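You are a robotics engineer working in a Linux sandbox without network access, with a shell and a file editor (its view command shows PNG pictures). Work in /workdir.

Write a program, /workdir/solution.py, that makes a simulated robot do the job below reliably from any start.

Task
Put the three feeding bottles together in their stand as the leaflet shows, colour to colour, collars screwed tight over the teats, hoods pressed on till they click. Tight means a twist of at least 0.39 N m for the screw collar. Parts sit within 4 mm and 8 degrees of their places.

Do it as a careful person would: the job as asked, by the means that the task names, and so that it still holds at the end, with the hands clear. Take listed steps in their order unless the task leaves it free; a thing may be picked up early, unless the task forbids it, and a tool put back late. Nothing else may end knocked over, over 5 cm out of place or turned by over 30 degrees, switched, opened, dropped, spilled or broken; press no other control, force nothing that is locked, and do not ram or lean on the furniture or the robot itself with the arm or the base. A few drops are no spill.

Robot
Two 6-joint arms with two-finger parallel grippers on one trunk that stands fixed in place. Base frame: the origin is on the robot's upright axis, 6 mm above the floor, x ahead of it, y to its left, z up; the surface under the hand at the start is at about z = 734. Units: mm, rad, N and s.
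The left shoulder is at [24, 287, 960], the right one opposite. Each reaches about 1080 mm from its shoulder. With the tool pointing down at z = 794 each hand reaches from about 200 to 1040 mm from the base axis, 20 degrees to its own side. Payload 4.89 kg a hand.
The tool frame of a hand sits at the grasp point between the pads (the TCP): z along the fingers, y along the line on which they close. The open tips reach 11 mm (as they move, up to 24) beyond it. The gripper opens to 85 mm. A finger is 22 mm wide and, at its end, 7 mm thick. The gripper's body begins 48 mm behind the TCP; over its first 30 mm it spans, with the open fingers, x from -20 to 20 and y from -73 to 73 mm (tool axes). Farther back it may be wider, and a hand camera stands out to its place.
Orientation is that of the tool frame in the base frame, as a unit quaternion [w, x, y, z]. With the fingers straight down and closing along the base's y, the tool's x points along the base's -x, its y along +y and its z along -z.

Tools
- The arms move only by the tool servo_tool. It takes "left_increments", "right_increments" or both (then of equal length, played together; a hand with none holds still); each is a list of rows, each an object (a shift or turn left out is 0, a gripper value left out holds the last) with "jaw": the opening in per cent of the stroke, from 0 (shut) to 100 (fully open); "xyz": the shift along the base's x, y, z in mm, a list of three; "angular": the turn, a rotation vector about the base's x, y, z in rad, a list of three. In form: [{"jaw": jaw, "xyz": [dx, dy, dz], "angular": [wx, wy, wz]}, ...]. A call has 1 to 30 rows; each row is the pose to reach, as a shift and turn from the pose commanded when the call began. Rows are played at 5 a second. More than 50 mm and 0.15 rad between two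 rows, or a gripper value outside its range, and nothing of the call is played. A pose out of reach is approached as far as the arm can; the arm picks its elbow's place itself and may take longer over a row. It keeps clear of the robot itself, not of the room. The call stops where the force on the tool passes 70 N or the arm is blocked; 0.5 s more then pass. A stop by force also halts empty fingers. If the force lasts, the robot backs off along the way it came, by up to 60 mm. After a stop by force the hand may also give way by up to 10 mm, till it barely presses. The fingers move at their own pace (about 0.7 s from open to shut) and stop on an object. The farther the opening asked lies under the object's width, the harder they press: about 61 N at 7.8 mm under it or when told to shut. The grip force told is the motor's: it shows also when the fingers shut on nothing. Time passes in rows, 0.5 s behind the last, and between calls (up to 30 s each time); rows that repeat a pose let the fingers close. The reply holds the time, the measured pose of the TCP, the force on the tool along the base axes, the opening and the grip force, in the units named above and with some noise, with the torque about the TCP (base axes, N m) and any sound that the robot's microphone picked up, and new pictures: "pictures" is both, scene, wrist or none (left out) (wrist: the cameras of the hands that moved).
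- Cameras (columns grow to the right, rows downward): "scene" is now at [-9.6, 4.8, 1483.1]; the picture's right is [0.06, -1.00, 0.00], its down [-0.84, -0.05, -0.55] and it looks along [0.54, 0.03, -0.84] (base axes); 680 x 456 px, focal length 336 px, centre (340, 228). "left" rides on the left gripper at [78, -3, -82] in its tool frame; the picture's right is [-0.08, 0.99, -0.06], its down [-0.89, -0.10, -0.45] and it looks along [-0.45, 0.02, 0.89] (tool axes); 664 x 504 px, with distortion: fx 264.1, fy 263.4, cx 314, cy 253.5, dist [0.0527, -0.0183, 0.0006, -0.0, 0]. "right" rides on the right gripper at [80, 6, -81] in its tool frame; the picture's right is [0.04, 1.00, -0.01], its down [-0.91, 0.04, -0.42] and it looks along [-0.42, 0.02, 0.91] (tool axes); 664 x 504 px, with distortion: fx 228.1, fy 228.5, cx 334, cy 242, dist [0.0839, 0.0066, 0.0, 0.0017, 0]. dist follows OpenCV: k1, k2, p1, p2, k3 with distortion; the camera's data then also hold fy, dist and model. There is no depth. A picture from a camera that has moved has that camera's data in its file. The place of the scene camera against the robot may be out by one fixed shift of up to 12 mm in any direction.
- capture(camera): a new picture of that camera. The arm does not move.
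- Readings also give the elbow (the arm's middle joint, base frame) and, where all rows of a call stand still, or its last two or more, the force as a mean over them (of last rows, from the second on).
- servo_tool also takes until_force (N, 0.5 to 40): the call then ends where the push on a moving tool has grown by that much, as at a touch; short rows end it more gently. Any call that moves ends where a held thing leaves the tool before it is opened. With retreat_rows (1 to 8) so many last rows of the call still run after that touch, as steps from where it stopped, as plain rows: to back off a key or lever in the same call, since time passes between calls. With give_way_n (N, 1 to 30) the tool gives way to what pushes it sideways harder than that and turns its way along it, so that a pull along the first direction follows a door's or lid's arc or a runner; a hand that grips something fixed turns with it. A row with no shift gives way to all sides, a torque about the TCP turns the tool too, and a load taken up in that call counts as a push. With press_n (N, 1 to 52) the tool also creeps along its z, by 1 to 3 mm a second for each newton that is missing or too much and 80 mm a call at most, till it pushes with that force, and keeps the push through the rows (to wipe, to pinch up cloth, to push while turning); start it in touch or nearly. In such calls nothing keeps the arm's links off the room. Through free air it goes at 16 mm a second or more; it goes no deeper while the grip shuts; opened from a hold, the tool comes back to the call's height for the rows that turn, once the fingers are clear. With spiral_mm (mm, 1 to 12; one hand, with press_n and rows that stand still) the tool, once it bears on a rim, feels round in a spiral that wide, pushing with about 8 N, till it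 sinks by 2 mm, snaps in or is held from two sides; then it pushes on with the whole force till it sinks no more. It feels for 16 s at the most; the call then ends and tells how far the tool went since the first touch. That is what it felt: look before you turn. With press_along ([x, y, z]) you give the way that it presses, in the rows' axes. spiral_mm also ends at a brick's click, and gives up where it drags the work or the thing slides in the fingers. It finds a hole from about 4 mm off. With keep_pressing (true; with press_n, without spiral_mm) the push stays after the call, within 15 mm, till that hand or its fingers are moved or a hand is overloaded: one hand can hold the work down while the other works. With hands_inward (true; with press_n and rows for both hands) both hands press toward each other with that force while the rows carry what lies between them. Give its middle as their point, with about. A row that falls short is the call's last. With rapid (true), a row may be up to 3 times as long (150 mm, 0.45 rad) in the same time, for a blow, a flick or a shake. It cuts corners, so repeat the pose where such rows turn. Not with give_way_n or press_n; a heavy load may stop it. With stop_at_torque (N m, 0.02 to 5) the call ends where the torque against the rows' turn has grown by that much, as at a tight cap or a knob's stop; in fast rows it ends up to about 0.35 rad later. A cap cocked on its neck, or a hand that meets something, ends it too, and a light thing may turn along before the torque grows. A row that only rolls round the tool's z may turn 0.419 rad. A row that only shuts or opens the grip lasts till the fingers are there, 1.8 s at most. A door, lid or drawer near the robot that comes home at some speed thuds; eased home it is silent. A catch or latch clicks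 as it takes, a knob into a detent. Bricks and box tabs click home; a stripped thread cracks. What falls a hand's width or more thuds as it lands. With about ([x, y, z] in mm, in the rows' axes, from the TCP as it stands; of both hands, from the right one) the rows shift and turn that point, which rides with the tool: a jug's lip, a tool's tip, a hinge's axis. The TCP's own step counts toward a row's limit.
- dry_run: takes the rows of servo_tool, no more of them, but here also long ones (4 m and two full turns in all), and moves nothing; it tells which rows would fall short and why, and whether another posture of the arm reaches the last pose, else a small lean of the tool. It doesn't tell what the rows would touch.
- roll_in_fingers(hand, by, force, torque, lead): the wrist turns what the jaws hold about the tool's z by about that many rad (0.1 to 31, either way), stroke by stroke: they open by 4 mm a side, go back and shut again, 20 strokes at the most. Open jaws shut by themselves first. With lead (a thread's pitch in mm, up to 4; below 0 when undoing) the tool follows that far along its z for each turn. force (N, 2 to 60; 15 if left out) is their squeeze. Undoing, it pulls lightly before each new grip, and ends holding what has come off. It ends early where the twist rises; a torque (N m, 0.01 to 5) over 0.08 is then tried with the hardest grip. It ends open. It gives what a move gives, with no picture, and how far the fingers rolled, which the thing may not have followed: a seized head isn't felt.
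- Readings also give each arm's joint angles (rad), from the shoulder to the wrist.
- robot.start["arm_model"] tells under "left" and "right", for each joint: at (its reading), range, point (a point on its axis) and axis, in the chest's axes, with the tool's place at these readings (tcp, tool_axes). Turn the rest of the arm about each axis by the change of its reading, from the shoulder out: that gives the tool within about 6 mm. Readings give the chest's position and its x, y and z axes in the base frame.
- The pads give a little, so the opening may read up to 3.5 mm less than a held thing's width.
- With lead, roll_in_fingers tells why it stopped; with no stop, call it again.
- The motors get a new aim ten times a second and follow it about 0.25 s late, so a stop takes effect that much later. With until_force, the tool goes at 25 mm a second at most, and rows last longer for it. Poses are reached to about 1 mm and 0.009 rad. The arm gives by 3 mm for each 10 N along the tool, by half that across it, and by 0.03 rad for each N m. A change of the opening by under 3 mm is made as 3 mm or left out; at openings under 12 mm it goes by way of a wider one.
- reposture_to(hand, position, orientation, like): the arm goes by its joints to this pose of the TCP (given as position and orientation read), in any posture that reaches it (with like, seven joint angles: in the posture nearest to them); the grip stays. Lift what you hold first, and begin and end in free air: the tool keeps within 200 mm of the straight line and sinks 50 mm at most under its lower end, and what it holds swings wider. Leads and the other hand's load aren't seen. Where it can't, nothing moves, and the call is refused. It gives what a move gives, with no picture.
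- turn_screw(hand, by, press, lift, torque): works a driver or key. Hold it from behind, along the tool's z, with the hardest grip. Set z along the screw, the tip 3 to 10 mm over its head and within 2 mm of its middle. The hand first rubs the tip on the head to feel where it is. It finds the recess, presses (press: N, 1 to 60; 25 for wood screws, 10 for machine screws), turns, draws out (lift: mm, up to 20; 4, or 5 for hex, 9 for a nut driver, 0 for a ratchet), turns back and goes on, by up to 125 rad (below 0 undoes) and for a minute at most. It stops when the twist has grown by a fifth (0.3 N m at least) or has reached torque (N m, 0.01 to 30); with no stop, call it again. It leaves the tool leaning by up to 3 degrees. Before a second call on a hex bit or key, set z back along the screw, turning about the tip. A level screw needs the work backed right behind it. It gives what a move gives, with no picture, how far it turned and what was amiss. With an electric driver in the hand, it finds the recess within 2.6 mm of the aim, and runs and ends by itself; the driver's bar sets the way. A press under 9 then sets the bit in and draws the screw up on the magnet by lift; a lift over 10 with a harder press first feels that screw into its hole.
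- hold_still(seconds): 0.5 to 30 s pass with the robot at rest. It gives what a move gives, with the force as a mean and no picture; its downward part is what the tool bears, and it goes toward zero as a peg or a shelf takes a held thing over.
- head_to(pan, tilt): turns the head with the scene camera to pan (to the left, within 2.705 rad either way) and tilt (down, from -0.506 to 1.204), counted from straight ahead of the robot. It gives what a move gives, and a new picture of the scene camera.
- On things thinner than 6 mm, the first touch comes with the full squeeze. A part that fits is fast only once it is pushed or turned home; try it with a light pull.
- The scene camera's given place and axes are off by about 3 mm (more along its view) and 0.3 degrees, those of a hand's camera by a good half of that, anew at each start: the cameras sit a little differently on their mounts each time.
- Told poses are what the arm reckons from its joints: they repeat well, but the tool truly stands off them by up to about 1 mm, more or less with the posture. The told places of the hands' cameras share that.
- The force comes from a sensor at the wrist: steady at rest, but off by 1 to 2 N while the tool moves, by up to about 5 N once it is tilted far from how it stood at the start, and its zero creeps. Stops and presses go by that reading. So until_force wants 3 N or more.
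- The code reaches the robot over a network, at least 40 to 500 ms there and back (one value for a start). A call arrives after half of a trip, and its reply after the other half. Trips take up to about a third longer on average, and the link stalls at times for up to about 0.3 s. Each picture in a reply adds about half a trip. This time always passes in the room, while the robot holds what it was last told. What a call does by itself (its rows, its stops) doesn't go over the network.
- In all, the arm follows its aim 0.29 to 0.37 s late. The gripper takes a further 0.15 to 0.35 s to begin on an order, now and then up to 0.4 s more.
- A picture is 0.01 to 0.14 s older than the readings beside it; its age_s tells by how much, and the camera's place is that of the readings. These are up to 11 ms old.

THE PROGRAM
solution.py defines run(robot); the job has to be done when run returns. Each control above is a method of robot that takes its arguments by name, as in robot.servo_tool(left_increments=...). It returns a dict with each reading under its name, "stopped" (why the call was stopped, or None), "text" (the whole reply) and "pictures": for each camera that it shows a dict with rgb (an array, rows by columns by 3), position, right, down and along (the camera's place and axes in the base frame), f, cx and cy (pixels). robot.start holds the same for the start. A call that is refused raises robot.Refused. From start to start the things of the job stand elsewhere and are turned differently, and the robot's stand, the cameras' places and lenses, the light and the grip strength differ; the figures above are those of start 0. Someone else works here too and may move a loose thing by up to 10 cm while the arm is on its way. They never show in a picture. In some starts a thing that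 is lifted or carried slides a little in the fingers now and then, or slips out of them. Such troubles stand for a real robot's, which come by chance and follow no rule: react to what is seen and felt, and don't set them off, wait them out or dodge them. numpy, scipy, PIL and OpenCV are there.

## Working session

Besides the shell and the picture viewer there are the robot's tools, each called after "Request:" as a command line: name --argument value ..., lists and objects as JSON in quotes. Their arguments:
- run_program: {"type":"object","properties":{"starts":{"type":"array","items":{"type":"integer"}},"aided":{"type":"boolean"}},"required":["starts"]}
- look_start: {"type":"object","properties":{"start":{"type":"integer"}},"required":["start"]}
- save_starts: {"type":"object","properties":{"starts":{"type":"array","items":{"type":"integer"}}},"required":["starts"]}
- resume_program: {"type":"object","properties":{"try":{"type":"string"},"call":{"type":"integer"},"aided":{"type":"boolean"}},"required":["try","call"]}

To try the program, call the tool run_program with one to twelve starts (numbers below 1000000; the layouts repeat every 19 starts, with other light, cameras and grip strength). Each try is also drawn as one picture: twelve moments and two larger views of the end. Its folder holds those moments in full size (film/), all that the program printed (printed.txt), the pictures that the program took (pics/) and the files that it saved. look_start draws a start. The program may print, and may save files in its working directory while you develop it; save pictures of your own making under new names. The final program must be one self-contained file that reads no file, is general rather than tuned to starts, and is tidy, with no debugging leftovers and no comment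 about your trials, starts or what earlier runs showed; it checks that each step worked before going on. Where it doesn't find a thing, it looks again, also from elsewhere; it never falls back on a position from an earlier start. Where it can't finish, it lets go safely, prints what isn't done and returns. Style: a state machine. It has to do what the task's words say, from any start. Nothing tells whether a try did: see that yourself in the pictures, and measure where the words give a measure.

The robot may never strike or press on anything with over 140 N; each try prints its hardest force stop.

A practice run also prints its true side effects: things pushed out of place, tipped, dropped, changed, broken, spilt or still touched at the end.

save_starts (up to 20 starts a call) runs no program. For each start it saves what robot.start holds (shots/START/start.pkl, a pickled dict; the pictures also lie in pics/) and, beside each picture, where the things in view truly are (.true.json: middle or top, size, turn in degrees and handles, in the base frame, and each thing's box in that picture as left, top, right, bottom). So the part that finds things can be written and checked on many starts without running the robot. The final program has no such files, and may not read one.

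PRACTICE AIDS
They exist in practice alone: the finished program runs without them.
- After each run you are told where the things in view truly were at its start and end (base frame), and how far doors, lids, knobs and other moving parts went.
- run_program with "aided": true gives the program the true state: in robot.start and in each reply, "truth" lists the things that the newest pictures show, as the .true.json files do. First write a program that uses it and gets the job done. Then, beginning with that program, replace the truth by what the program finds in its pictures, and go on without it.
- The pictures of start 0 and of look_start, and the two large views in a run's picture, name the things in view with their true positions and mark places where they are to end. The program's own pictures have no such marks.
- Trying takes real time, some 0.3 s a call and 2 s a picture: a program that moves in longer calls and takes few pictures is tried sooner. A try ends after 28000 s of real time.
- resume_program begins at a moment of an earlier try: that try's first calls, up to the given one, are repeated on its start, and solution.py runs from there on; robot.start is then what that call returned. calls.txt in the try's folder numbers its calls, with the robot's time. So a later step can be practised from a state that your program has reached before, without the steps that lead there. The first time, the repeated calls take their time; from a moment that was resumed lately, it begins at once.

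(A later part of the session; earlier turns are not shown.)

View /workdir/pics/ends.png

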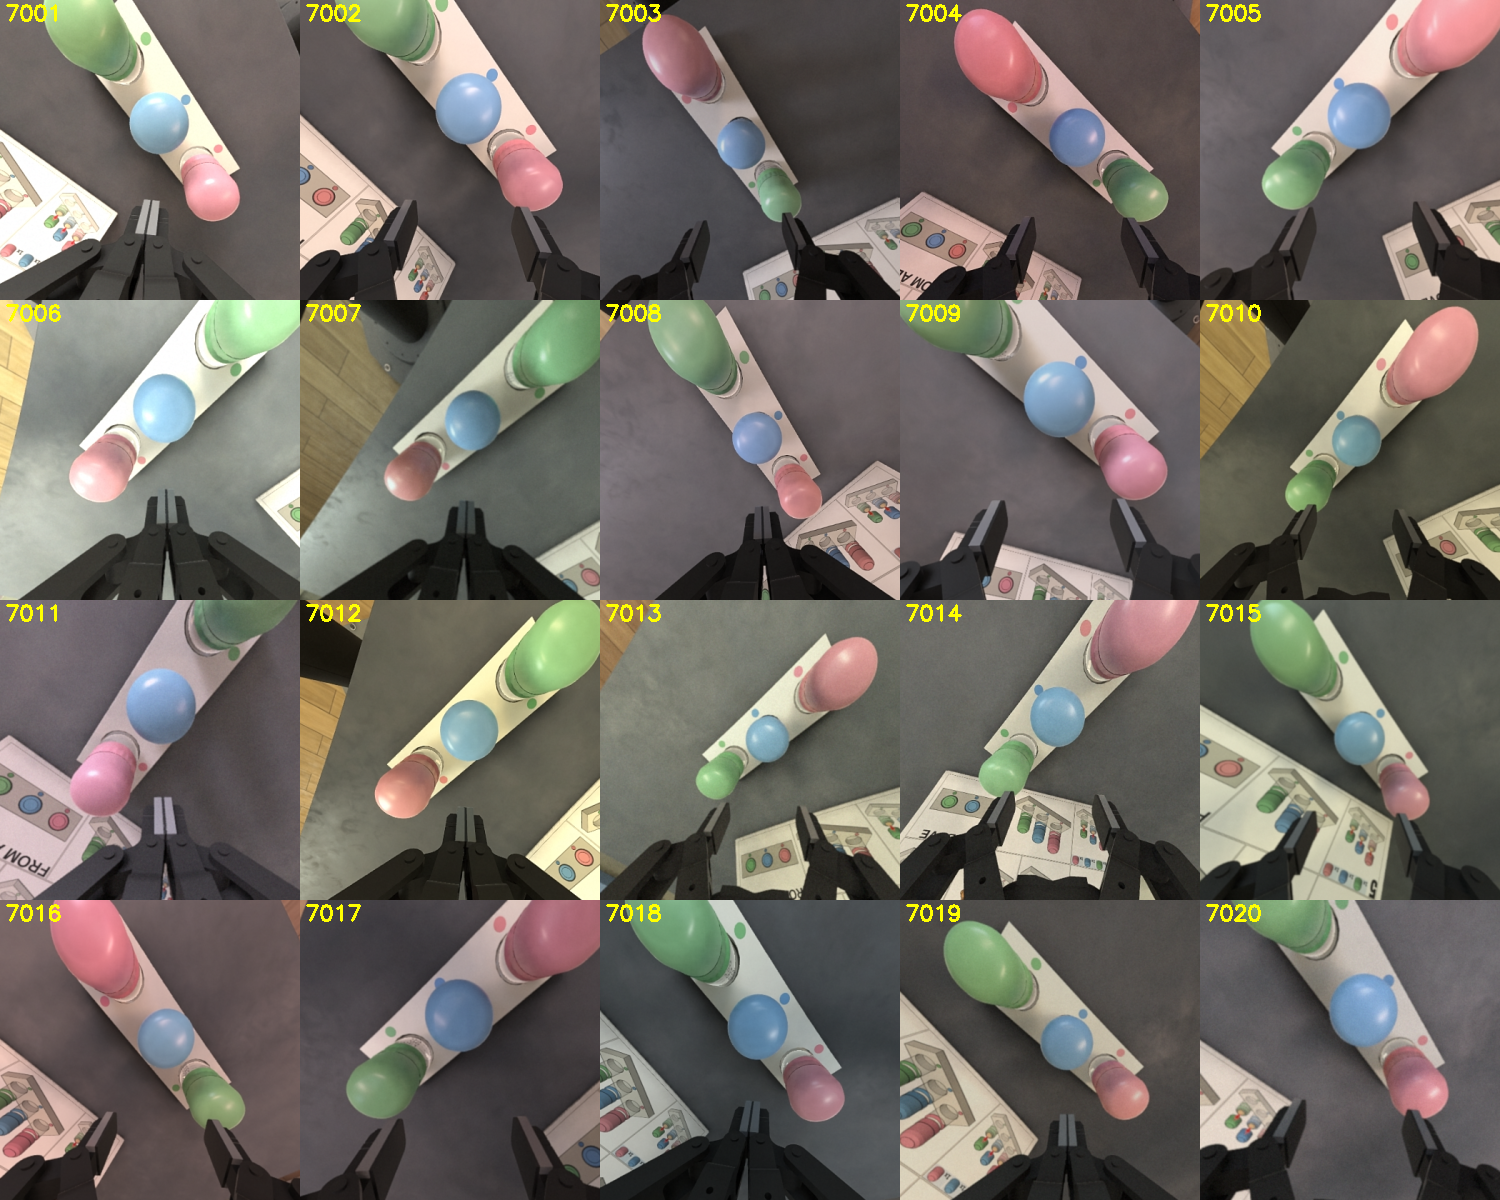

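View /workdir/pics/all7010.png

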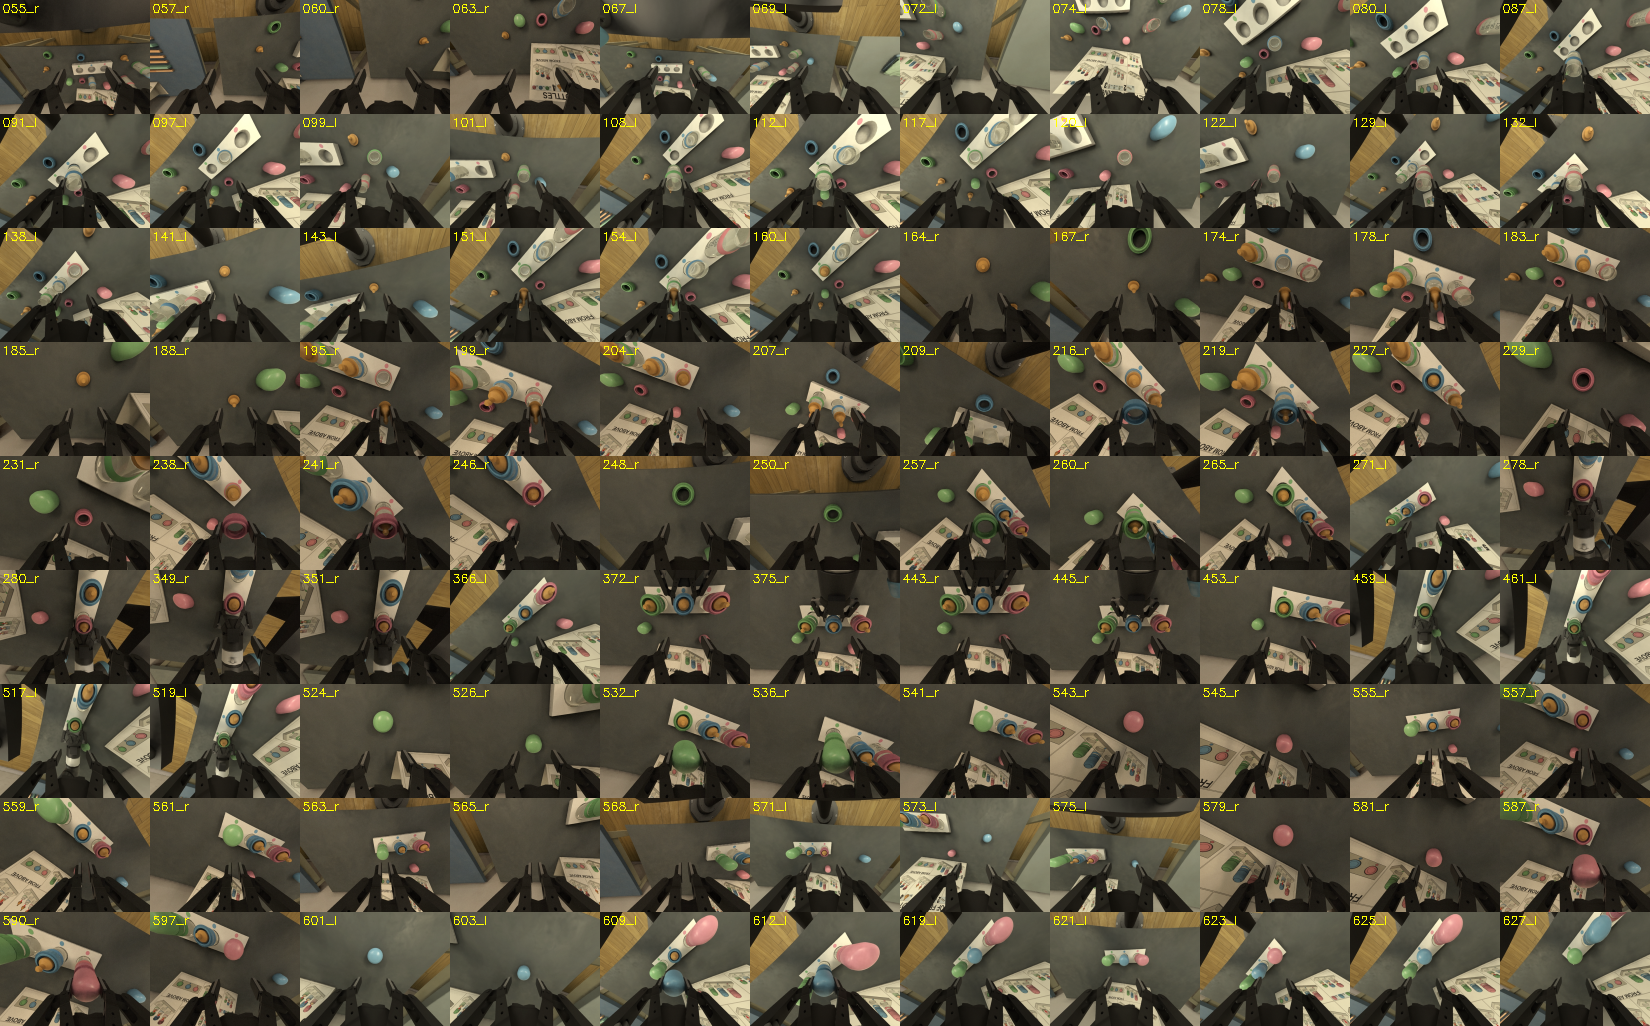

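```bash
cd /workdir && cmp solution.py runs/038_start7020/solution.py && python3 -m py_compile solution.py && echo "final file in place" && cat runs/035_*/printed.txt runs/038_*/printed.txt | sort | uniq -c
```

```text
final file in place
     20 Done.
      1 pick: the blue hood is not where it was
      2 pick: the fingers missed the bottle
      1 pick: the fingers missed the hood
      2 pick: the fingers missed the teat
      1 pick: the pink hood is not where it was
      1 seat: a part slipped out of the fingers
      1 seat: the blue hood does not go in
```

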